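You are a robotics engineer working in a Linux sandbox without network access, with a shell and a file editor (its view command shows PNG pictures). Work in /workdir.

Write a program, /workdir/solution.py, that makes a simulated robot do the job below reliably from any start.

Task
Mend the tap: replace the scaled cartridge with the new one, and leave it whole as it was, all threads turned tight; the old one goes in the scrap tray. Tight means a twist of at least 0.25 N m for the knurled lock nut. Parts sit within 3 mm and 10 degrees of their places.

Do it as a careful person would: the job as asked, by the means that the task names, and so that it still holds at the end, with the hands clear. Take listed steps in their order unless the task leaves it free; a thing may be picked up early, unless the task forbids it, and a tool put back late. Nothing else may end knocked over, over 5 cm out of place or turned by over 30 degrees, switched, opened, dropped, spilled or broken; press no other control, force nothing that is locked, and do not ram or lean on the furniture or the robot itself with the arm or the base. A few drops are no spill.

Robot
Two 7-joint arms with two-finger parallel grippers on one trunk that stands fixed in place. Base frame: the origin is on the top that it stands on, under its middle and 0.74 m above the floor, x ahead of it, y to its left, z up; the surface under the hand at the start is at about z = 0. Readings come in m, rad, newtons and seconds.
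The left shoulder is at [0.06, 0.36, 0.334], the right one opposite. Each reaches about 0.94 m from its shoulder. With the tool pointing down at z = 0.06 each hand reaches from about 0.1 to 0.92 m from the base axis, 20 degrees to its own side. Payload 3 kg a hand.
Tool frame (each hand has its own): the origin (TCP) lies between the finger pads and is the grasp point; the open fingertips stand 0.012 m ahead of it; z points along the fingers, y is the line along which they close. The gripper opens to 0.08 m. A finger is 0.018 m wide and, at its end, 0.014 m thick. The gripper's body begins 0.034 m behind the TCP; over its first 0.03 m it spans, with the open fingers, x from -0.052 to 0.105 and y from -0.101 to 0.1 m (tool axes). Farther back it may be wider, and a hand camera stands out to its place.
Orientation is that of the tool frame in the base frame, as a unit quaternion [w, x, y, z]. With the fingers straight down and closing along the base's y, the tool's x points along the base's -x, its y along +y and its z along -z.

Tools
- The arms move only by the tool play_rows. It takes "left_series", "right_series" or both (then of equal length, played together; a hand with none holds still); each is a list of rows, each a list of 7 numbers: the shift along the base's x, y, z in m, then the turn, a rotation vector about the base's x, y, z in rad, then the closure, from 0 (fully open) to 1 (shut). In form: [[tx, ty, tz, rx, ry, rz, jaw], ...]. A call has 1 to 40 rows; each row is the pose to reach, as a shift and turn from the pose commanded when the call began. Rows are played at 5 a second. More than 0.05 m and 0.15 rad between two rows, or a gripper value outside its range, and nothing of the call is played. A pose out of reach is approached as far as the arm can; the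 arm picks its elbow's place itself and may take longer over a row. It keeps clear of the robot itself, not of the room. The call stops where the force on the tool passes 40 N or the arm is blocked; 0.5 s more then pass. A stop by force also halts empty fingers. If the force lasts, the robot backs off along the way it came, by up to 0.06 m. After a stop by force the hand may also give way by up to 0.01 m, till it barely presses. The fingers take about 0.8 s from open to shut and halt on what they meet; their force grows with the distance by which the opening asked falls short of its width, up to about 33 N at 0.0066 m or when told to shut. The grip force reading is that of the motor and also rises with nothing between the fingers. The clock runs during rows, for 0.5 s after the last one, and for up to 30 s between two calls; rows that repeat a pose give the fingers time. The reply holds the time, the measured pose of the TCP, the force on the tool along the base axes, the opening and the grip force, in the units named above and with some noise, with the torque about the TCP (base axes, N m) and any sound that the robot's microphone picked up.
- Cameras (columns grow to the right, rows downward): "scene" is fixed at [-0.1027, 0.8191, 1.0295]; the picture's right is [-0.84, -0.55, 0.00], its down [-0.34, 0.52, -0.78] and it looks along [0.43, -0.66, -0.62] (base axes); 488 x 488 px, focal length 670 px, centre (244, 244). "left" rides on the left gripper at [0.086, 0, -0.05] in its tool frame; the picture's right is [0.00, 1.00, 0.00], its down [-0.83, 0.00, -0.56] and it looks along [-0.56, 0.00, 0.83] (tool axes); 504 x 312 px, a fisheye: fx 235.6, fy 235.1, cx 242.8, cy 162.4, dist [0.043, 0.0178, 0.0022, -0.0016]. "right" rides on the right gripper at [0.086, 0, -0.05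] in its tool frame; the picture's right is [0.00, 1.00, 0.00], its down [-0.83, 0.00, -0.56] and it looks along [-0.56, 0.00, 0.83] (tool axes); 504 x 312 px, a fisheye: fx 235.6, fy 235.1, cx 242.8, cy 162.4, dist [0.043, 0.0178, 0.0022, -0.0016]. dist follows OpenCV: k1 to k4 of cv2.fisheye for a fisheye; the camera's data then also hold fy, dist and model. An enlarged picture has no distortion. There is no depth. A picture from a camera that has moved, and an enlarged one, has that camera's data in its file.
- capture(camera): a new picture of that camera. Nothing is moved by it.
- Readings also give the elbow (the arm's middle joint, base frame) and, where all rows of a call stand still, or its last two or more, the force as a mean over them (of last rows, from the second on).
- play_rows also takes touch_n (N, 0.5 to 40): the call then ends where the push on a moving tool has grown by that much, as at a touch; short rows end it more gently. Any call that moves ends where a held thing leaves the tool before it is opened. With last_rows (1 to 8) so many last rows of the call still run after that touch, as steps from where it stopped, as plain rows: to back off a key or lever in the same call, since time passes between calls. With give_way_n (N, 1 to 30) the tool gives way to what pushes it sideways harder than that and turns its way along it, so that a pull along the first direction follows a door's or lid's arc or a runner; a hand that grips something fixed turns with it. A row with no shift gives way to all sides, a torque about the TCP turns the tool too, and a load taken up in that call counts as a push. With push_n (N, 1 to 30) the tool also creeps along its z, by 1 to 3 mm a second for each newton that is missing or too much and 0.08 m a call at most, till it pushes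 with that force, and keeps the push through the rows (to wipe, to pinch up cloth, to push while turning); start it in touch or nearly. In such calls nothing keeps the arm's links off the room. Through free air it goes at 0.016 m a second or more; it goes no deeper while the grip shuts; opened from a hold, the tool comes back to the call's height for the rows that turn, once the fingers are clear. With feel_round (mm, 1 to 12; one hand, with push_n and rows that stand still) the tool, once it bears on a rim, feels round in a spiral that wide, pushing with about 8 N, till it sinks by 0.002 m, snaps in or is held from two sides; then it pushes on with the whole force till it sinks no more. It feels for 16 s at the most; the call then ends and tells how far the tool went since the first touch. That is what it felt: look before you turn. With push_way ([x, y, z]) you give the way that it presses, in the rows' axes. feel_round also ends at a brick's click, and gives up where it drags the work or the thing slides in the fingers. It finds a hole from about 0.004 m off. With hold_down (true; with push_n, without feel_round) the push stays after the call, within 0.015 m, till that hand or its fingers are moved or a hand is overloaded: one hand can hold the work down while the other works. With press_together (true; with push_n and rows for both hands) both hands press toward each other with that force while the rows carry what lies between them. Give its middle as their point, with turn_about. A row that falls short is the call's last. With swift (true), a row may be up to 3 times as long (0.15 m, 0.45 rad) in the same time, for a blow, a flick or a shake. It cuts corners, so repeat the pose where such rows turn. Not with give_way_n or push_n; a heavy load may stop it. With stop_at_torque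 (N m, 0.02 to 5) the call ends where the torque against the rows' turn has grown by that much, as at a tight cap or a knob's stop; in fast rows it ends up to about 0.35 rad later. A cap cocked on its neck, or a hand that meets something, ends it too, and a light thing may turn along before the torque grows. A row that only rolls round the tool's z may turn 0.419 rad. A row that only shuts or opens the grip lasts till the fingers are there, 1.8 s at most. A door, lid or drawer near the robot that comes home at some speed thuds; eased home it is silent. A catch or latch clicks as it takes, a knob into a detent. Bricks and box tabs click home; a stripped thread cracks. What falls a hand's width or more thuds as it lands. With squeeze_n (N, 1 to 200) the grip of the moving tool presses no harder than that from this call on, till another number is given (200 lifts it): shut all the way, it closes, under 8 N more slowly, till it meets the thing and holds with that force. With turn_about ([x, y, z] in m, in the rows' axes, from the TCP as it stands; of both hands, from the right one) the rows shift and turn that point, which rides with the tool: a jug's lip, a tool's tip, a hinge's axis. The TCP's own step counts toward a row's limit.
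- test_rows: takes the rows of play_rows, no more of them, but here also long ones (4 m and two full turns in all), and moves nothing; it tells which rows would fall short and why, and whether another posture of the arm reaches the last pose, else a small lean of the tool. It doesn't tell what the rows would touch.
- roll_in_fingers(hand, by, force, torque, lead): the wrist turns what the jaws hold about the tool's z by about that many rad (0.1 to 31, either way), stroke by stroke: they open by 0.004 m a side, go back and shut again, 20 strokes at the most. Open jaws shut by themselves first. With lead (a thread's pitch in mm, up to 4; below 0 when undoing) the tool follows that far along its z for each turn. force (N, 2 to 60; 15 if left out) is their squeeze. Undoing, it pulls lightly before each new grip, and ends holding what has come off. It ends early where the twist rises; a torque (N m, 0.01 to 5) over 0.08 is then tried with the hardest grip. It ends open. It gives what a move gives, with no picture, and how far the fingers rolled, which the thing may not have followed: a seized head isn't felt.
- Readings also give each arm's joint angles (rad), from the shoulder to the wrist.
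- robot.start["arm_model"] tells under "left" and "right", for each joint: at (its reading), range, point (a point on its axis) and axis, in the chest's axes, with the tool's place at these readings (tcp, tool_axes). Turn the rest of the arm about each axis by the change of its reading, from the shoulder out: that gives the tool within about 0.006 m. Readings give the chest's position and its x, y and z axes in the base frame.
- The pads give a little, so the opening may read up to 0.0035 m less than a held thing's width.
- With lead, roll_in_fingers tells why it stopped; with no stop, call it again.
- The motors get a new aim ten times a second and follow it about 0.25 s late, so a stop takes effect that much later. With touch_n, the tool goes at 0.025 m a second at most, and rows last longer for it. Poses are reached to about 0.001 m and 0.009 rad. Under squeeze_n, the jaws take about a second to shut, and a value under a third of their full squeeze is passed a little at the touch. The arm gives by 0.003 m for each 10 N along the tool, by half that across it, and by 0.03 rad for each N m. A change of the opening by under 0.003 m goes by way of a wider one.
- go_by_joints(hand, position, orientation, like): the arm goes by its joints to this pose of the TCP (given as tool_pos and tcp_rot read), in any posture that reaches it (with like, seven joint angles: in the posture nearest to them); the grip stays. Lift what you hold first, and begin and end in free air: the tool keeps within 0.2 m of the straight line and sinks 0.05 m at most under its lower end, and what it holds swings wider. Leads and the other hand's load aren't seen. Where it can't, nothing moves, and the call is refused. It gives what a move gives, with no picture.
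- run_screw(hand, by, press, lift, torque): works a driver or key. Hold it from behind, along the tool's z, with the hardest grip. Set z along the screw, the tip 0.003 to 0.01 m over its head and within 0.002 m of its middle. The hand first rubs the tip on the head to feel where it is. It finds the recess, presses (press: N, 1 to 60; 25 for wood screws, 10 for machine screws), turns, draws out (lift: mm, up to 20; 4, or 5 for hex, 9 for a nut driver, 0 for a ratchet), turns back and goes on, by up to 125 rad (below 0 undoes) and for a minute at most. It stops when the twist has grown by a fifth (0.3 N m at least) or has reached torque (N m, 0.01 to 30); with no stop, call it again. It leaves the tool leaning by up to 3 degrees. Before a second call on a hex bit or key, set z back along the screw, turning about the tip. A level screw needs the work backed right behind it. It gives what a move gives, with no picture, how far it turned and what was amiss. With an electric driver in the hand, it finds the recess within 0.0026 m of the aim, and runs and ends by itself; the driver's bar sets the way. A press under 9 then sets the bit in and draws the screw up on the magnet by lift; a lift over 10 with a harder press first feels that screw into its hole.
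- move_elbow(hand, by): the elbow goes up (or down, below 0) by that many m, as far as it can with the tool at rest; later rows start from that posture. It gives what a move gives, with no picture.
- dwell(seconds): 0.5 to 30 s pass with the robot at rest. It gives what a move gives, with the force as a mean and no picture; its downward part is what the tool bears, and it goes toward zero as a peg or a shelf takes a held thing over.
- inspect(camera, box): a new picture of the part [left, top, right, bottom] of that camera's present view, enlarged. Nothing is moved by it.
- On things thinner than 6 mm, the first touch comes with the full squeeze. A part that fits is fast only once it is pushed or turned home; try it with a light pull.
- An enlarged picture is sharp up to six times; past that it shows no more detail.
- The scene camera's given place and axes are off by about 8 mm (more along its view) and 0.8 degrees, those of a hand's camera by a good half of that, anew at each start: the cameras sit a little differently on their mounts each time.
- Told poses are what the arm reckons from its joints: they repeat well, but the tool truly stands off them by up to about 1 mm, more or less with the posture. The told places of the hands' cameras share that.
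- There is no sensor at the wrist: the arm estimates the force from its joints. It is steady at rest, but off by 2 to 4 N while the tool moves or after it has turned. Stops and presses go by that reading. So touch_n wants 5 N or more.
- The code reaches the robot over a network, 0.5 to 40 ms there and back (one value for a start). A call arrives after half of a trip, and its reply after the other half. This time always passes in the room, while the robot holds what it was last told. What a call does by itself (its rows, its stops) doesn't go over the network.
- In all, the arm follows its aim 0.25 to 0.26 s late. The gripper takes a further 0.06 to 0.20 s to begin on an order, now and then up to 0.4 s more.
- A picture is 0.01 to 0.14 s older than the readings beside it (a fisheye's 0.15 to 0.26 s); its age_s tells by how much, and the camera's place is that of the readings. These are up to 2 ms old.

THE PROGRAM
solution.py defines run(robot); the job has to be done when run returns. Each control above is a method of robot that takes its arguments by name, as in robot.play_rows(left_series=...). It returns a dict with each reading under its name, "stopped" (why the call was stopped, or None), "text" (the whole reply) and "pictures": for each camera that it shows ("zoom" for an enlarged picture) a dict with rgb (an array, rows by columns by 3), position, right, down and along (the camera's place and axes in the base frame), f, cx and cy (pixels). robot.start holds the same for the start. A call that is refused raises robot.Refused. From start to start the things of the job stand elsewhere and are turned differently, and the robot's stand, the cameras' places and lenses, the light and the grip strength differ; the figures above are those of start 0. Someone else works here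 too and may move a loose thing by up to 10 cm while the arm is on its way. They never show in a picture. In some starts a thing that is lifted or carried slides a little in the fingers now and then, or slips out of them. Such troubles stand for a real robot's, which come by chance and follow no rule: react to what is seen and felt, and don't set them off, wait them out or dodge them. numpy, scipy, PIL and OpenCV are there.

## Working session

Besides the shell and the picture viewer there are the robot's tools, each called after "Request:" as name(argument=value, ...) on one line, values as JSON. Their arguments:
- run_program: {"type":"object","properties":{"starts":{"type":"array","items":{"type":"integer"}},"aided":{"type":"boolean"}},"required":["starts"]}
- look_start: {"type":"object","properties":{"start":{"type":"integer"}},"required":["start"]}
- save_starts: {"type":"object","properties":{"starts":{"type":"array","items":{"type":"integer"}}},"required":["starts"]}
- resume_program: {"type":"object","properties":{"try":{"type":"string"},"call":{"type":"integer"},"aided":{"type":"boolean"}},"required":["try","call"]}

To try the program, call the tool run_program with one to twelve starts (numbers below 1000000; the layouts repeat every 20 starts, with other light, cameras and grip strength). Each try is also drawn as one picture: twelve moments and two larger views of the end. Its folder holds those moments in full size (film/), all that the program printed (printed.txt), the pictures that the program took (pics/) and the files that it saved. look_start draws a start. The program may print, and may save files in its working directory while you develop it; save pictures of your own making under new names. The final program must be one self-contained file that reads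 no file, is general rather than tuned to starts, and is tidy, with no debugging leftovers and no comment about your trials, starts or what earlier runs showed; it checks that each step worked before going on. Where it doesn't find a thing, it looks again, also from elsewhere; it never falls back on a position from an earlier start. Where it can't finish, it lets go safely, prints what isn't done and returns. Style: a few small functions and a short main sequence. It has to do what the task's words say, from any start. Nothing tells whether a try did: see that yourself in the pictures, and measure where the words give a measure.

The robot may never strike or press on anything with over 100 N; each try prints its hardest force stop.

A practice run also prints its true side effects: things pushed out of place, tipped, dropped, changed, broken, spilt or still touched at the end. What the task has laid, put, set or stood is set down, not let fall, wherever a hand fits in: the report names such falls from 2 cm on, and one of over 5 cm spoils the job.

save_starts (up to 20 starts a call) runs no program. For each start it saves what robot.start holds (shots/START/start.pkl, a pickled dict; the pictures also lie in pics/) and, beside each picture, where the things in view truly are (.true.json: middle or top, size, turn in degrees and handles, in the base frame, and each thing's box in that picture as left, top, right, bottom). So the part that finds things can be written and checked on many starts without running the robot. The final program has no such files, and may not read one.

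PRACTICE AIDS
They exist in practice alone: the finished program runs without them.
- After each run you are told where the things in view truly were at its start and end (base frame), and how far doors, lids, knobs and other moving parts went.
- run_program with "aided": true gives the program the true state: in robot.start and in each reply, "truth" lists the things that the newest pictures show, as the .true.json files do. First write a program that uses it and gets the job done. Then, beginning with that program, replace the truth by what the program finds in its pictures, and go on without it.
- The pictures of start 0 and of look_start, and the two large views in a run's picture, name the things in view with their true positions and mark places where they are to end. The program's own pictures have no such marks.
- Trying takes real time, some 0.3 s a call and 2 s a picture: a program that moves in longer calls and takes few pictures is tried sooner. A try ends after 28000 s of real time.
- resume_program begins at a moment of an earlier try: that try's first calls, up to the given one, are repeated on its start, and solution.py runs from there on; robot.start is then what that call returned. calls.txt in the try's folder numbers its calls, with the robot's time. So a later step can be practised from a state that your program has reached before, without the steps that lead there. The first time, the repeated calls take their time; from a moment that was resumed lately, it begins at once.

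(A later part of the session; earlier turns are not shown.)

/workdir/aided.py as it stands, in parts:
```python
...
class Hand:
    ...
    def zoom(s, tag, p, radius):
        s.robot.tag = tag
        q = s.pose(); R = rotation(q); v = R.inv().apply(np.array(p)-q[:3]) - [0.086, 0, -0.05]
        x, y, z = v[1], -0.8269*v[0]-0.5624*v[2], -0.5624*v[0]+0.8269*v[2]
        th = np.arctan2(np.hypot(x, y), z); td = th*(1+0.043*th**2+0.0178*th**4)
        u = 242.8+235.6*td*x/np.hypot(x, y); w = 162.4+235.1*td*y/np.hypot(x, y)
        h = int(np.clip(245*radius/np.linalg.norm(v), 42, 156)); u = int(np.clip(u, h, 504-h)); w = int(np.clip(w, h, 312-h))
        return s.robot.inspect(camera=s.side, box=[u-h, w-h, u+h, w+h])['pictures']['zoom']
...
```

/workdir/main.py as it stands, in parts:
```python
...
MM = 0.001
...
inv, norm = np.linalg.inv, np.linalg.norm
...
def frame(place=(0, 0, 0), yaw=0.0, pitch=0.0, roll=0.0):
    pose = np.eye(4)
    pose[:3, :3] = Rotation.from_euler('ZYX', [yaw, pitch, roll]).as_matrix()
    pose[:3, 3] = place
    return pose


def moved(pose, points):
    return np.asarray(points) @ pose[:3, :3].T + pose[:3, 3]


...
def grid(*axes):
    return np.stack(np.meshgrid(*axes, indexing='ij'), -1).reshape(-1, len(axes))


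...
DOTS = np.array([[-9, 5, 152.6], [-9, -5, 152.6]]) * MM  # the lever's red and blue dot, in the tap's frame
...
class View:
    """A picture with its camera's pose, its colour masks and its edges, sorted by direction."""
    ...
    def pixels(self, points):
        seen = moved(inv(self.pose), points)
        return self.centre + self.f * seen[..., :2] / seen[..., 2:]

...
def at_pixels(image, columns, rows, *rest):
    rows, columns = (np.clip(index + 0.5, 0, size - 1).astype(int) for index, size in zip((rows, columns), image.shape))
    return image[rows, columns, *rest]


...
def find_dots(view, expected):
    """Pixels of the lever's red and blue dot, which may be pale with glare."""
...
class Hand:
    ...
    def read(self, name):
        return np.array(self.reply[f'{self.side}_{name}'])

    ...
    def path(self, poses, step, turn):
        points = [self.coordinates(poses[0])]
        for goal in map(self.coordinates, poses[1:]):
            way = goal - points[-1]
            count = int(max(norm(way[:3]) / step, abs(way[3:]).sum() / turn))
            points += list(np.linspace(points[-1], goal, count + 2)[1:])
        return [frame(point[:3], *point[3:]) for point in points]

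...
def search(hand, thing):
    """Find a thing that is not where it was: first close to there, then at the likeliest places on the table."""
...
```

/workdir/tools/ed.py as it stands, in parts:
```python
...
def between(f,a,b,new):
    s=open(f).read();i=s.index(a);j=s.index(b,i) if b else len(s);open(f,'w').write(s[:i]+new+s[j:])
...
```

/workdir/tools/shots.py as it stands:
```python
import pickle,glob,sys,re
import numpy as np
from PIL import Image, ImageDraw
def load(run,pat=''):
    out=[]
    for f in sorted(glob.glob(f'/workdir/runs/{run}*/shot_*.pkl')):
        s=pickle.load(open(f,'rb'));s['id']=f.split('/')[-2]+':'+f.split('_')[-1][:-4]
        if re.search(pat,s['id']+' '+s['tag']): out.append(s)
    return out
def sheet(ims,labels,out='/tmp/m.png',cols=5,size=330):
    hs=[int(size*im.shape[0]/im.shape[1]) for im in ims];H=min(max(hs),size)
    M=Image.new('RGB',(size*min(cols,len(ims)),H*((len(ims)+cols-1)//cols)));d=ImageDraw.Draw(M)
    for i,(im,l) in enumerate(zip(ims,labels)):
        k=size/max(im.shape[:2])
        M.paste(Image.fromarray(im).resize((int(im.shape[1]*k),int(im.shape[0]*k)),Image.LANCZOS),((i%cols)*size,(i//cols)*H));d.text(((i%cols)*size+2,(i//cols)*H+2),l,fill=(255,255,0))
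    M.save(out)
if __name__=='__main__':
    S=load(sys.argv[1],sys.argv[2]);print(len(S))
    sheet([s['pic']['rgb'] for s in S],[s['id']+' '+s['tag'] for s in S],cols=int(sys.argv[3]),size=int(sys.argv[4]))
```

```bash
cd /workdir && cat dbg.py tools/ed.py tools/ft.py; cat /tmp/t9.py
```

```text
"""dev harness: runs main.py with truth logging; saves every fit's views as fit_NNN.pkl"""
import sys,pickle,numpy as np,time,shutil,importlib.util,os
from spy import logged
def go(robot,fn=None):
    shutil.copy('/workdir/main.py','prog.py');sys.path.insert(0,os.getcwd());import prog as M
    def job(spy):
        init=M.View.__init__
        def vinit(s,picture,pose,white,distance): init(s,picture,pose,white,distance);s.args=(picture,pose,white,distance)
        M.View.__init__=vinit
        def TRUE(t):
            q=spy.T.get(t.name);return q and (q['centre'],q['yaw']+90,q['tilt'])
        def DBG(tag,t,pose,score,views,place=None):
            q=spy.T.get(t.name);mid=M.moved(pose,t.middle);d=(pose-t.pose)[:3,3]*1000
            e='' if not q else 'err %s yaw %.0f tilt %d'%(((mid-q['centre'])*1000).round(1),np.degrees(M.wrap(M.yaw_of(pose)-np.radians(q['yaw']+90*(t is not M.TRAY)),2*np.pi/(t.alike or 1))),q['tilt'])
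            print('  %d %s %s %.2f shift %s yaw %.1f tilt %.1f | %s'%(spy.n,tag,t.name,score,d.round(1),np.degrees(M.wrap(M.yaw_of(pose)-M.yaw_of(t.pose))),np.degrees(M.tilt_of(pose)),e))
            pickle.dump(dict(tag=tag,name=t.name,pose=pose,score=score,views=[v.args for v in views],place=place,truth=dict(spy.T),poses={x.name:x.pose for x in M.THINGS},room=M.ROOM.skin.astype('f4'),read={a:b for a,b in spy.read.items() if a not in('pictures','truth','text','arm_model')}),open('fit_%04d.pkl'%spy.n,'wb'))
        M.DBG,M.TRUE=DBG,TRUE
        (fn or (lambda M,r:M.run(r)))(M,spy)
    logged(job,robot,False)
import os;os.chdir('/workdir')
def sub(f,a,b):
    s=open(f).read();assert a in s,(f,a);open(f,'w').write(s.replace(a,b))
def between(f,a,b,new):
    s=open(f).read();i=s.index(a);j=s.index(b,i) if b else len(s);open(f,'w').write(s[:i]+new+s[j:])
A,B,C,D,E,F=['src/'+x+'.py' for x in('a_model','b_vision','c_hand','d_plan','e_find','f_job')]
import sys,os,time,pickle,glob,re;sys.path.insert(0,'/workdir/tools');sys.path.insert(0,'/workdir')
os.system('cd /workdir && cat src/*.py > main.py')
from shots import sheet
from main import *
import main
main.DBG=lambda *a:None
np.set_printoptions(suppress=True,linewidth=200,precision=1)
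TH={t.name:t for t in THINGS}
def fits(run,pat=''):
    for f in sorted(glob.glob(f'/workdir/runs/{run}/fit_*.pkl')):
        d=pickle.load(open(f,'rb'));d['id']=f.split('/')[-2].replace('_start','/')+':'+str(int(f[-8:-4]))
        if re.search(pat,d['id']+' '+d['tag']+' '+d['name']):
            for n,p in d['poses'].items(): TH[n].pose=p;TH[n].seen=True
            ROOM.skin=d['room'];d['t']=TH[d['name']];d['V']=[View(*a) for a in d['views']];d['q']=d['truth'].get(d['name'])
            for v,a in zip(d['V'],d['views']): v.raw=a[0]['rgb']
            yield d
def draw(v,t,pose,im=None,col=(0,255,0)):
    im=v.raw.copy() if im is None else im;eye=moved(inv(pose),v.pose[:3,3])[None]
    for so in t.solids:
        for p,d,vis in so.outline(eye):
            for o in t.solids:
                if o is not so and o.round and len(o.axis): vis=vis&~o.hides(p,eye)
            p=p.reshape(3,-1).T if p.size else np.zeros((0,3));vis=np.broadcast_to(vis,(1,len(p)))[0]
            for u in v.pixels(moved(pose,p[vis])): cv2.circle(im,tuple(np.int32(np.clip(u,-9e3,9e3)*16)),20 if v.scale>2500 else 8,col,-1,cv2.LINE_AA,4)
    return im
import sys;sys.path.insert(0,'/workdir/tools')
from ft import *
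def spot(view,thing,centre):
    res=[]
    for turns in(STANDING,FALLEN):
        poses=guesses(thing,[view],centre,.2,turns)
        free=distance_across(obstacles(thing),poses[:,:3,:3]@thing.middle+poses[:,:3,3])>8*MM
        res.append(fit(thing,poses[free],[view],SLIDE,6*MM))
    return res
for d in fits(sys.argv[1],'wide'):
    t=d['t'];v=d['V'][0];c=np.array(d['q']['centre']);u=v.pixels(c);t0=time.time()
    r=spot(v,t,t.place)
    print(d['id'],t.name[:9],'IN ' if (abs(u-252)<235).all() and c[2]<.04 else 'out',d['q']['tilt'],' | '.join('%.2f %3.0f'%(s,norm(moved(P,t.middle)-c)*1000) for P,s in r))
```

```bash
cd /workdir && cat spy.py; ls runs | tr '\n' ' '; head -c 5000 runs/025_start5/log.txt; grep -h CAL runs/02*/log.txt
```

```text
"""dev wrapper: logs truth changes, stores pictures with truth + readings"""
import numpy as np, pickle, os, time
from scipy.spatial.transform import Rotation as Rot
SKIP=('tool box','tool box lid','scrap')
class Spy:
    def __init__(s,robot,save=True):
        s.robot=robot;s.cost={};s.t0=time.time();s.start=robot.start;s.Refused=robot.Refused;s.n=0;s.T={};s.read=robot.start;s.tag='';s.rel={};s.save=save;s.shots=[];s.rest={}
        s.note(robot.start,'start')
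    def note(s,r,name):
        if 'left_tool_pos' in r: s.read=r
        ex=[l for l in r['text'].split('\n') if not l.startswith(('left_','right_','chest','time_s','stops so','taken')) and 'joints allow' not in l and 'every row is' not in l and 'f, cx' not in l and 'as much as was asked' not in l]
        if ex and not os.environ.get('Q'): print('   !!',s.n,ex)
        for t in r.get('truth') or []:
            n=t['name']
            if (n=='thrust ring' and 0.04<max(s.read['left_width']*(s.read['left_gripper_force']>8),s.read['right_width']*(s.read['right_gripper_force']>8))) or n in SKIP or 'centre' not in t or 'yaw' not in t: continue
            s.T[n]=t;c=np.array(t['centre'])
            held=None
            for d in('left','right'):
                p=np.array(s.read[d+'_tool_pos'])
                if s.read[d+'_gripper_force']>8 and s.read[d+'_width']>0.003 and np.linalg.norm(p-c)<0.06: held=d
            old=s.rest.get(n);s.rest.setdefault(n,t)
            moved=old is not None and (np.abs(c-old['centre']).max()>0.0025 or abs((t['yaw']-old['yaw']+180)%360-180)>6 or abs(t['tilt']-old['tilt'])>3)
            if held:
                R=Rot.from_quat(s.read[held+'_tcp_rot'],scalar_first=True);yaw=(R*Rot.from_quat([0,1,0,0]).inv()).as_euler('ZYX',degrees=True)[0]
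                rel=np.r_[R.inv().apply(c-s.read[held+'_tool_pos'])*1000,(t['yaw']+90-yaw+180)%360-180,t['tilt']]
                if n in s.rel and moved:
                    d=rel-s.rel[n];d[3]=(d[3]+180)%360-180
                    if np.abs(d[:3]).max()>1.6 or (abs(d[3])>2.5 and 'nut' not in n) or abs(d[4])>1.5: print('   ~~',s.n,s.read['time_s'],n,'in hand',s.rel[n].round(1),'->',rel.round(1),'at',t['centre']);s.rel[n]=rel
                elif n not in s.rel or not s.T[n].get('m'): s.rel[n]=rel
            else:
                was=s.rel.pop(n,None)
                if moved: print('   **',s.n,s.read['time_s'],n,'LOST' if was is not None else 'MOVED',old['centre'],old['yaw'],'->',t['centre'],t['yaw'],'tilt',t['tilt'])
            if moved: s.rest[n]=t
        if s.save and name!='start':
            for k,p in r.get('pictures',{}).items():
                pickle.dump(dict(pic=p,tag=s.tag,truth=dict(s.T),read={a:b for a,b in s.read.items() if a not in('pictures','truth','text','arm_model')}),open('shot_%03d.pkl'%s.n,'wb'))
    def __getattr__(s,name):
        def f(**k):
            t=time.time();r=getattr(s.robot,name)(**k);c=s.cost.setdefault(name,[0,0]);c[0]+=1;c[1]+=time.time()-t;s.n+=1;s.note(r,name);return r
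        return f
np.set_printoptions(suppress=True,linewidth=200)

def logged(fn,robot,save=True):
    import contextlib,traceback
    with open('log.txt','w',buffering=1) as f, contextlib.redirect_stdout(f):
        spy=Spy(robot,save)
        try: fn(spy)
        except Exception: traceback.print_exc(file=f)
        print('TIME',round(time.time()-spy.t0),{k:(a,round(b)) for k,(a,b) in spy.cost.items()})
        print('FINAL',{n:(t['centre'],t['yaw'],t['tilt']) for n,t in spy.T.items()})
002_start1 003_start1 004_start1 005_start1 006_start1 007_start1 008_start1 009_start1 010_start1 011_start1 012_start0 013_start0 013_start2 013_start3 013_start4 013_start5 013_start6 014_start0 015_start0 016_start0 017_start11 017_start12 017_start15 017_start16 017_start18 017_start3 017_start4 017_start5 017_start6 017_start7 018_start0 018_start4 019_start0 019_start9 020_start6 021_start1 021_start11 021_start12 021_start14 021_start15 021_start16 021_start19 021_start2 021_start5 021_start6 022_start0 023_start0 023_start1 023_start9 024_start0 024_start2 024_start9 025_start11 025_start12 025_start15 025_start16 025_start18 025_start2 025_start3 025_start4 025_start5 025_start6 025_start7 025_start8 CAL [ 0.2746  0.1513 -0.0002  0.002  -0.0002 -0.0011  0.0066  0.0031 -0.0033  0.0052] [ 0.12  4.38 45.23  0.09  0.34  0.05  0.06  0.22  0.26]
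   ** 45 172.9 leaflet MOVED [0.501, 0.046, 0.133] -105.0 -> [0.508, 0.038, 0.133] -103.0 tilt 0
  55 examine scrap tray 0.28 shift [-3.5  0.1 -0. ] yaw 179.8 tilt 0.0 | err [-0.6 -1.5  0. ] yaw 0 tilt 0
  67 examine new cartridge 0.40 shift [-2.4  1.3  0. ] yaw -82.2 tilt 0.0 | err [-0.2  0.5 -0.7] yaw 2 tilt 0
  71 confirm tap lever 0.35 shift [-1.1 -0.   0. ] yaw -0.2 tilt 0.0 | err [-1.4  1.3  0.7] yaw -0 tilt 3
   ** 81 234.8 tap lever LOST [0.248, 0.152, 0.166] -90.0 -> [0.248, 0.151, 0.138] -91.0 tilt 7
  86 wide tap lever 0.00 shift [0. 0. 0.] yaw 0.0 tilt 0.1 | err [ 4.1  1.1 35.1] yaw 1 tilt 7
FELL tap lever [-0.027 -0.     0.138] (-1.0, 7)
  98 examine tap lever 0.32 shift [-1.7  1.   2.7] yaw -0.0 tilt 0.0 | err [-1.7  1.   2.7] yaw 1 tilt 7
  102 confirm tap lever 0.26 shift [0.1 0.2 0. ] yaw 0.2 tilt 0.0 | err [-1.6  1.1  2.7] yaw 1 tilt 7
   !! 111 ['left hand out of reach, approached as far as the arm can: row 3 (row 3: joint 2, 4 at its end (1 is at the shoulder); short by 0.007 m and 0.0 rad)', 'heard: thud']
   ** 111 286.9 tap lever LOST [0.255, 0.214, 0.168] -90.0 -> [0.309, 0.439, 0.016] -124.0 tilt 90
  116 wide tap lever 0.00 shift [0. 0. 0.] yaw 0.0 tilt 0.4 | err [ -50.3 -193.4  154.3] yaw 34 tilt 90
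FELL tap lever [0.034 0.288 0.016] (-34.0, 90)
   !! 118 ['stopped in row 14 (left hand): the force on the tool passed its limit at 41 N (the readings are from after the stop); the commanded pose is now the measured one']
failed tap lever stopped in row 14 (left hand): the force on the tool passed its limit at 41 N (the readings are from after the stop); the commanded pose is now the measured one
   !! 122 ['stopped in row 5 (left hand): the force on the tool passed its limit at 40 N (the readings are from after the stop); the commanded pose is now the measured one']
Traceback (most recent call last):
  File "solution.py", line 29, in exp
    examine(hand,part,c+rng.normal(0,.008,3))
    ~~~~~~~^^^^^^^^^^^^^^^^^^^^^^^^^^^^^^^^^^
  File "/workdir/runs/025_start5/prog.py", line 638, in examine
    hover(hand, np.maximum(place + (*aside, 0.2), (0.1, -1, 0)))
    ~~~~~^^^^^^^^^^^^^^^^^^^^^^^^^^^^^^^^^^^^^^^^^^^^^^^^^^^^^^^
  File "/workdir/runs/025_start5/prog.py", line 620, in hover
    travel(hand, goal)
    ~~~~~~^^^^^^^^^^^^
  File "/workdir/runs/025_start5/prog.py", line 487, in travel
    raise Failed(hand.reply['stopped'])
prog.Failed: stopped in row 14 (left hand): the force on the tool passed its limit at 41 N (the readings are from after the stop); the commanded pose is now the measured one

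During handling of the above exception, another exception occurred:

Traceback (most recent call last):
  File "/workdir/spy.py", line 47, in logged
    try: fn(spy)
         ~~^^^^^
  File "/workdir/dbg.py", line 18, in job
    (fn or (lambda M,r:M.run(r)))(M,spy)
    ~~~~~~~~~~~~~~~~~~~~~~~~~~~~~^^^^^^^
  File "solution.py", line 32, in exp
    print('failed',part.name,e);hand.load=None;let_go(hand);examine(hand,part,np.array(robot.T[part.name]['centre']))
                                                            ~~~~~~~^^^^^^^^^^^^^^^^^^^^^^^^^^^^^^^^^^^^^^^^^^^^^^^^^^
  File "/workdir/runs/025_start5/prog.py", line 638, in examine
    hover(hand, np.maximum(place + (*aside, 0.2), (0.1, -1, 0)))
    ~~~~~^^^^^^^^^^^^^^^^^^^^^^^^^^^^^^^^^^^^^^^^^^^^^^^^^^^^^^^
  File "/workdir/runs/025_start5/prog.py", line 620, in hover
    travel(hand, goal)
    ~~~~~~^^^^^^^^^^^^
  File "/workdir/runs/025_start5/prog.py", line 487, in travel
    raise Failed(hand.reply['stopped'])
prog.Failed: stopped in row 5 (left hand): the force on the tool passed its limit at 40 N (the readings are from after the stop); the commanded pose is now the measured one
TIME 908 {'play_rows': (54, 184), 'dwell': (27, 186), 'inspect': (26, 74), 'test_rows': (15, 30)}
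FINAL {'new cartridge': ([0.199, 0.069, 0.037], -115.0, 0), 'tap lever': ([0.309, 0.439, 0.016], -124.0, 90), 'dome cover': ([0.275, 0.15, 0.1], -90.0, 0), 'leaflet': ([0.508, 0.038, 0.133], -103.0, 0), 'scrap tray': ([0.265, -0.15, 0.015], -90.0, 0), 'heat limit ring': ([0.275, 0.15, 0.114], -90.0, 0), 'stem adapter': ([0.275, 0.15, 0.132], -90.0, 0), 'scaled cartridge': ([0.274, 0.15, 0.102], -90.0, 0)}
CAL [ 0.325   0.0498  0.      0.0024  0.0012 -0.0016  0.0034  0.0008 -0.0011  0.0063] [0.05 0.25 0.17 0.26 0.07 0.17 0.17 0.16 0.16]
CAL [ 0.3751  0.1499  0.0002  0.0029 -0.0038  0.0011 -0.0112 -0.0022 -0.0104  0.0015] [0.13 0.11 0.11 0.39 0.19 0.17 0.18 0.11 0.15]
CAL [ 0.3748  0.2001 -0.0003 -0.0014  0.0026 -0.0001  0.0016  0.0057  0.0015  0.0112] [0.05 0.19 0.12 0.14 0.16 0.07 0.14 0.18 0.25]
CAL [ 0.2748  0.0498 -0.0003 -0.0024 -0.0003 -0.0014 -0.0001 -0.005  -0.0048 -0.0065] [0.07 1.15 0.18 0.15 0.14 0.06 0.19 0.1  0.31]
CAL [ 0.2748  0.0499 -0.0002 -0.0042  0.0028 -0.0004  0.0005  0.002   0.0098  0.0068] [0.14 0.16 0.15 0.13 0.34 0.13 0.08 0.13 0.07]
CAL [ 0.3249 -0.1    -0.0002 -0.0013  0.002   0.002   0.0015 -0.0026  0.0076 -0.0022] [0.04 0.18 0.07 0.28 0.09 0.2  0.18 0.16 0.12]
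CAL [ 0.3255  0.2499  0.0007 -0.0043 -0.0037 -0.0008 -0.0026 -0.0024  0.0101  0.008 ] [0.04 0.21 0.36 0.04 0.28 0.14 0.48 0.13 0.11]
CAL [ 0.2746  0.1513 -0.0002  0.002  -0.0002 -0.0011  0.0066  0.0031 -0.0033  0.0052] [ 0.12  4.38 45.23  0.09  0.34  0.05  0.06  0.22  0.26]
CAL [ 0.3249  0.1001  0.0003 -0.0007  0.0042  0.0036  0.0013  0.0137 -0.003  -0.0008] [0.06 0.1  0.08 0.09 0.12 0.07 0.28 0.07 0.1 ]
```

View /workdir/start0/pics/000_scene.png

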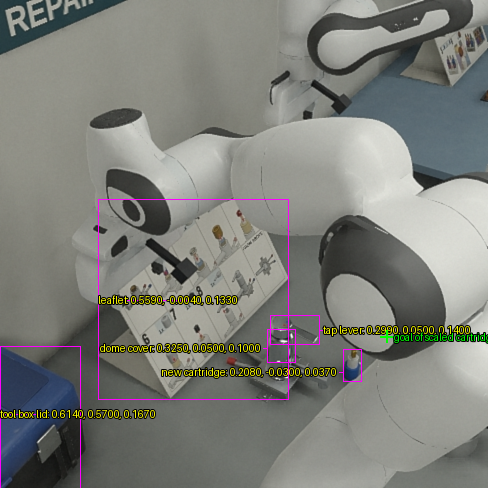

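```bash
cd /workdir && ls runs/025_start5/pics | head -40; cat tools/mont.py; sed -n 18,48p runs/025_start5/calls.txt | cut -c1-200
```

```text
000_left.json
000_left.png
000_right.json
000_right.png
000_scene.json
000_scene.png
006_zoom.json
006_zoom.png
010_zoom.json
010_zoom.png
015_zoom.json
015_zoom.png
019_zoom.json
019_zoom.png
024_zoom.json
024_zoom.png
029_zoom.json
029_zoom.png
034_zoom.json
034_zoom.png
038_zoom.json
038_zoom.png
042_zoom.json
042_zoom.png
045_zoom.json
045_zoom.png
049_zoom.json
049_zoom.png
052_zoom.json
052_zoom.png
055_zoom.json
055_zoom.png
060_zoom.json
060_zoom.png
064_zoom.json
064_zoom.png
069_zoom.json
069_zoom.png
073_zoom.json
073_zoom.png
import sys
from PIL import Image, ImageDraw
def mont(files,out,cols=4,scale=1.0):
    ims=[Image.open(f).convert('RGB') for f in files]
    ims=[im.resize((int(im.width*scale),int(im.height*scale)),Image.LANCZOS) for im in ims]
    w=max(i.width for i in ims);h=max(i.height for i in ims)
    rows=(len(ims)+cols-1)//cols
    M=Image.new('RGB',(w*min(cols,len(ims)),h*rows))
    d=ImageDraw.Draw(M)
    for i,im in enumerate(ims):
        M.paste(im,((i%cols)*w,(i//cols)*h)); d.text(((i%cols)*w+2,(i//cols)*h+2),'/'.join(files[i].split('/')[-3:]).replace('/pics',''),fill=(255,255,0))
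    M.save(out)
if __name__=='__main__':
    mont(sys.argv[4:],sys.argv[1],int(sys.argv[2]),float(sys.argv[3]))
18 59.2 s dwell
19 59.5 s inspect
20 66.8 s play_rows
21 68.3 s dwell
22 68.7 s inspect
23 84.0 s play_rows
24 115.0 s dwell
25 145.0 s inspect
26 149.6 s play_rows
27 150.8 s dwell
28 151.0 s inspect
29 153.1 s play_rows
30 154.9 s dwell
31 155.2 s inspect
32 157.0 s play_rows
33 158.3 s dwell
34 158.5 s inspect
35 160.6 s play_rows
36 161.8 s dwell
37 162.5 s inspect
38 165.2 s play_rows
39 166.4 s dwell
40 166.6 s inspect
41 167.8 s play_rows
42 169.1 s dwell
43 169.3 s inspect
44 169.9 s test_rows
45 172.9 s play_rows
46 174.4 s dwell
47 174.6 s inspect
48 175.1 s test_rows
```

```bash
cd /workdir && python3 tools/mont.py /tmp/m.png 5 0.6 runs/025_start5/pics/0{06,10,24,29,34,38,42,45,49,52}_zoom.png runs/025_start11/pics/0{24,29,34}_zoom.png 2>&1 | tail -1; ls runs/025_start11/pics | head -24 | tr '\n' ' '
```

```text
FileNotFoundError: [Errno 2] No such file or directory: 'runs/025_start11/pics/029_zoom.png'
000_left.json 000_left.png 000_right.json 000_right.png 000_scene.json 000_scene.png 006_zoom.json 006_zoom.png 010_zoom.json 010_zoom.png 015_zoom.json 015_zoom.png 019_zoom.json 019_zoom.png 024_zoom.json 024_zoom.png 028_zoom.json 028_zoom.png 032_zoom.json 032_zoom.png 036_zoom.json 036_zoom.png 040_zoom.json 040_zoom.png 
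```

View /tmp/m.png

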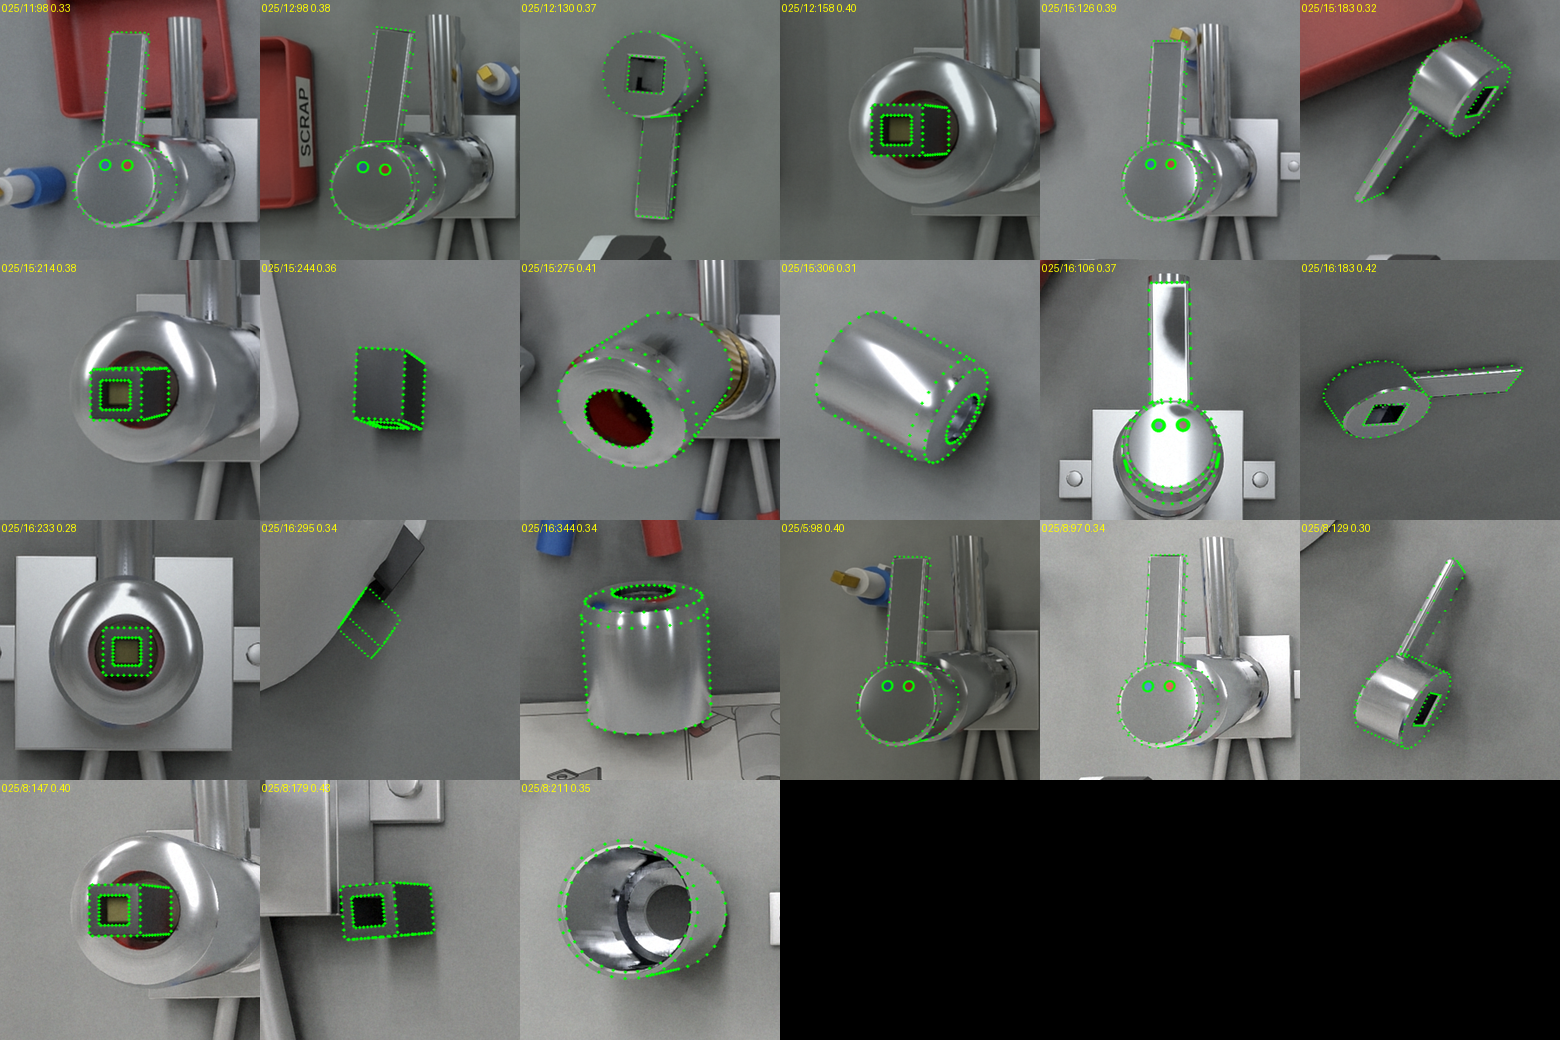

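```bash
cd /workdir && python3 tools/mont.py /tmp/m.png 5 0.55 runs/025_start5/pics/0{06,10,24,29,34,38,42,45}_zoom.png runs/025_start11/pics/0{24,28}_zoom.png 2>&1 | tail -1; sed -n 1,18p runs/025_start5/calls.txt | tr '\n' ';'
```

```text
1 2.9 s play_rows;2 7.0 s play_rows;3 9.7 s play_rows;4 10.7 s dwell;5 10.8 s inspect;6 16.9 s play_rows;7 17.9 s dwell;8 17.9 s inspect;9 21.7 s play_rows;10 25.4 s play_rows;11 26.9 s dwell;12 27.1 s inspect;13 45.2 s play_rows;14 46.7 s dwell;15 47.0 s inspect;16 54.3 s play_rows;17 57.9 s play_rows;18 59.2 s dwell;
```

View /tmp/m.png

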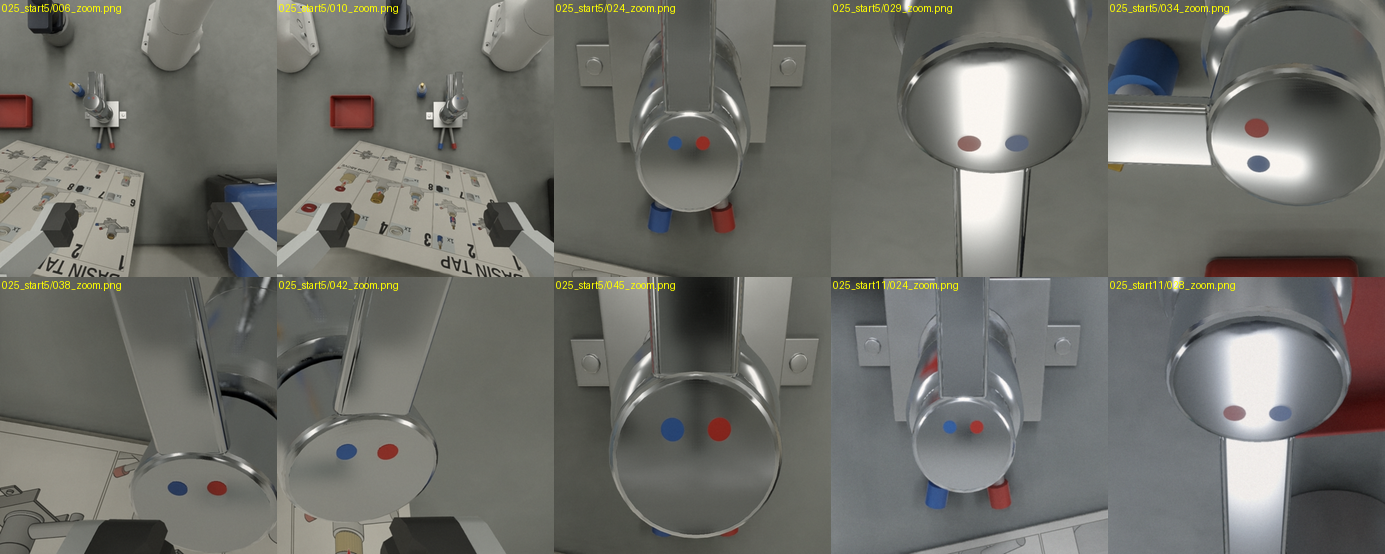

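```bash
cd /workdir && cat runs/025_start5/pics/029_zoom.json; cat > /tmp/t10.py <<'E'
import sys;sys.path.insert(0,'/workdir/tools')
from ft import *
import json
from PIL import Image
def load(f,white=None):
    j=json.load(open(f[:-3]+'json'));j['rgb']=np.array(Image.open(f).convert('RGB'));return j
ims=[];labs=[]
for run in sorted(glob.glob('/workdir/runs/025_start*')):
    L=open(run+'/log.txt').read()
    m=re.search(r'CAL \[(.*?)\]',L)
    if not m: continue
    x=np.array(m.group(1).split(),float);tap=frame((*x[:2],0))
    fs=sorted(glob.glob(run+'/pics/*zoom.png'))
    for f in fs[5:7]:
        j=load(f);P=frame(j['position']);P[:3,:3]=np.c_[j['right'],j['down'],j['along']]
        dots=moved(tap,DOTS);v=View(j,P,np.median(j['rgb'],(0,1)),moved(inv(P),dots)[0,2])
        d=find_dots(v,dots);im=j['rgb'].copy()
        for u in d: cv2.drawMarker(im,tuple(np.int32(u+.5)),(0,255,0),cv2.MARKER_CROSS,14)
        c=np.int32(v.pixels(dots).mean(0));ims.append(cv2.resize(im[c[1]-90:c[1]+90,c[0]-90:c[0]+90],(240,240)));labs.append(run[-3:])
n=len(ims);ims+=[ims[0]*0]*(-n%6)
Image.fromarray(np.vstack([np.hstack(ims[i:i+6]) for i in range(0,len(ims),6)])).save('/tmp/m.png')
E
python3 /tmp/t10.py
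```

```text
{"position": [0.3603, 0.1514, 0.2521], "right": [-0.0007, -1.0, -0.001], "down": [-0.8266, 0.0, 0.5628], "along": [-0.5628, 0.0012, -0.8266], "f": 1096.6, "cx": 256.1, "cy": 44.6, "age_s": 0.187}
```

View /tmp/m.png

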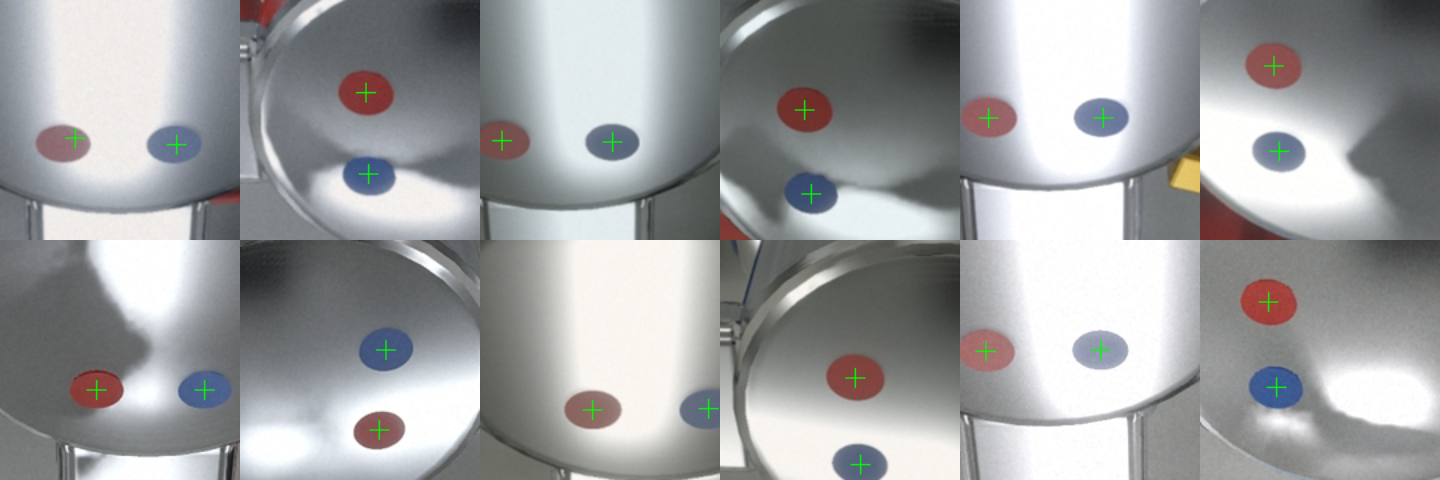

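```bash
cd /workdir && cat > /tmp/e1.py <<'E'
import sys;sys.path.insert(0,'/workdir/tools')
from ed import *
between(B,'def find_dots','',r'''def find_dots(view, expected):
    """Pixels of the lever's red and blue dot, which may be pale with glare."""
    red, blue = view.pixels(expected)
    r, g, b = view.rgb.transpose(2, 0, 1)
    radius, tints, offsets = 2.6 * MM * view.scale, (r - g, b - r), np.outer((0.5, -0.5), red - blue)
    spots = [cv2.GaussianBlur(ndimage.white_tophat(tint, int(2.5 * radius)), (0, 0), radius / 2) for tint in tints]
    pairs = np.min([ndimage.shift(spot, -offset[::-1], order=0) for spot, offset in zip(spots, offsets)], 0)
    pixels = grid(*map(np.arange, r.shape))[:, ::-1]
    near = norm(pixels - (red + blue) / 2, axis=1) < 0.025 * view.scale
    dots = pixels[np.argmax(pairs.ravel() * near)] + offsets
    for dot, tint in 2 * list(zip(dots, map(np.ravel, tints))):
        away = norm(pixels - dot, axis=1) / radius
        inside, around = np.median(tint[away < 0.4]), np.median(tint[(away > 1.3) & (away < 1.7)])
        share = np.clip(((tint - around) / (inside - around + 1e-9) - 0.3) / 0.4, 1e-9, 1)
        dot[:] = np.average(pixels, 0, share * (away < 1.6))
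    return dots


def find_clutter(views):
    """Points on the large things at the back of the table, and on all that was not seen to be bare.

    What is pale is taken to slope away as the leaflet does, the rest to stand steep.
    """
    xs, ys, zs = np.arange(0, 0.8, 0.01), np.arange(-0.7, 0.7, 0.01), np.arange(0, 0.28, 0.018)
    cells = grid(xs, ys, [0]).reshape(len(xs), len(ys), 3)
    bare, pale = np.zeros((2, len(xs), len(ys)), bool)
    for view in views:
        pixels = view.pixels(cells).transpose(2, 0, 1)
        r, g, b = np.pad(cv2.blur(view.rgb, (5, 5))[1:-1, 1:-1], [(1,), (1,), (0,)]).transpose(2, 0, 1)
        smooth = ~ndimage.binary_dilation(view.edges.max(2) > 52, iterations=3)
        regions, _ = ndimage.label(smooth & (r < 1.05 * b) & (b < 1.15 * r) & (g > 0.5))
        bare |= at_pixels(regions, *pixels) == np.bincount(regions[regions > 0]).argmax()
        pale |= at_pixels((r > 0.6) & (b < 1.3 * r), *pixels)
    large = ndimage.binary_dilation(ndimage.grey_opening(~bare, 17), iterations=5, mask=~bare) & (xs[:, None] > 0.25)
    steep = ndimage.grey_dilation(ndimage.grey_erosion(~pale, 7), 19)
    layers = ndimage.maximum_filter(large.cumsum(0), (1, 9)) + len(zs) * steep
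    filled = np.arange(len(zs)) < (large * layers)[..., None]
    return grid(xs, ys, zs)[np.ravel(filled & ~ndimage.binary_erosion(filled, border_value=1))]
''')
E
python3 /tmp/e1.py; cat > /tmp/t4.py <<'E'
import sys;sys.path.insert(0,'/workdir/tools')
from ft import *
import json
from PIL import Image
def load(f):
    j=json.load(open(f[:-3]+'json'));j['rgb']=np.array(Image.open(f).convert('RGB'));P=frame(j['position']);P[:3,:3]=np.c_[j['right'],j['down'],j['along']];return j,P
ims=[]
for run in sorted(glob.glob('/workdir/runs/025_start*'))+sorted(glob.glob('/workdir/runs/023_start*'))+sorted(glob.glob('/workdir/runs/021_start*')):
    fs=sorted(glob.glob(run+'/pics/*zoom.png'))[:4]
    if len(fs)<4: continue
    J=[load(f) for f in fs]
    if min(P[2,3] for j,P in J)<.45: continue
    V=[View(j,P,np.median(J[i//2*2][0]['rgb'],(0,1)),.41) for i,(j,P) in enumerate(J)]
    p=find_clutter(V);H=np.zeros((80,140))
    np.maximum.at(H,(np.int32(p[:,0]*100+.5),np.int32(p[:,1]*100+70.5)),p[:,2]+.03)
    cells=grid(np.arange(0,.8,.0033333)[:240],np.arange(-.7,.7,.0033333)[:420],[0])
    top=np.mean([at_pixels(j['rgb'],*v.pixels(cells).T) for (j,P),v in list(zip(J,V))[::2]],0).reshape(240,420,3)
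    Hc=cv2.applyColorMap(np.uint8(cv2.resize(H,(420,240),interpolation=0)*830),cv2.COLORMAP_JET)[...,::-1];m=cv2.resize(H,(420,240),interpolation=0)>0
    top[m]=.6*top[m]+.4*Hc[m];top=np.uint8(top).copy();cv2.putText(top,run[-11:]+' %d'%len(p),(2,12),0,.45,(255,255,0));ims.append(top)
ims=ims[:16];ims+=[ims[0]*0]*(-len(ims)%4)
Image.fromarray(np.vstack([np.hstack(ims[i:i+4]) for i in range(0,len(ims),4)])).save('/tmp/m2.png')
E
python3 /tmp/t4.py; python3 /tmp/t10.py
```

```text
(no output)
```

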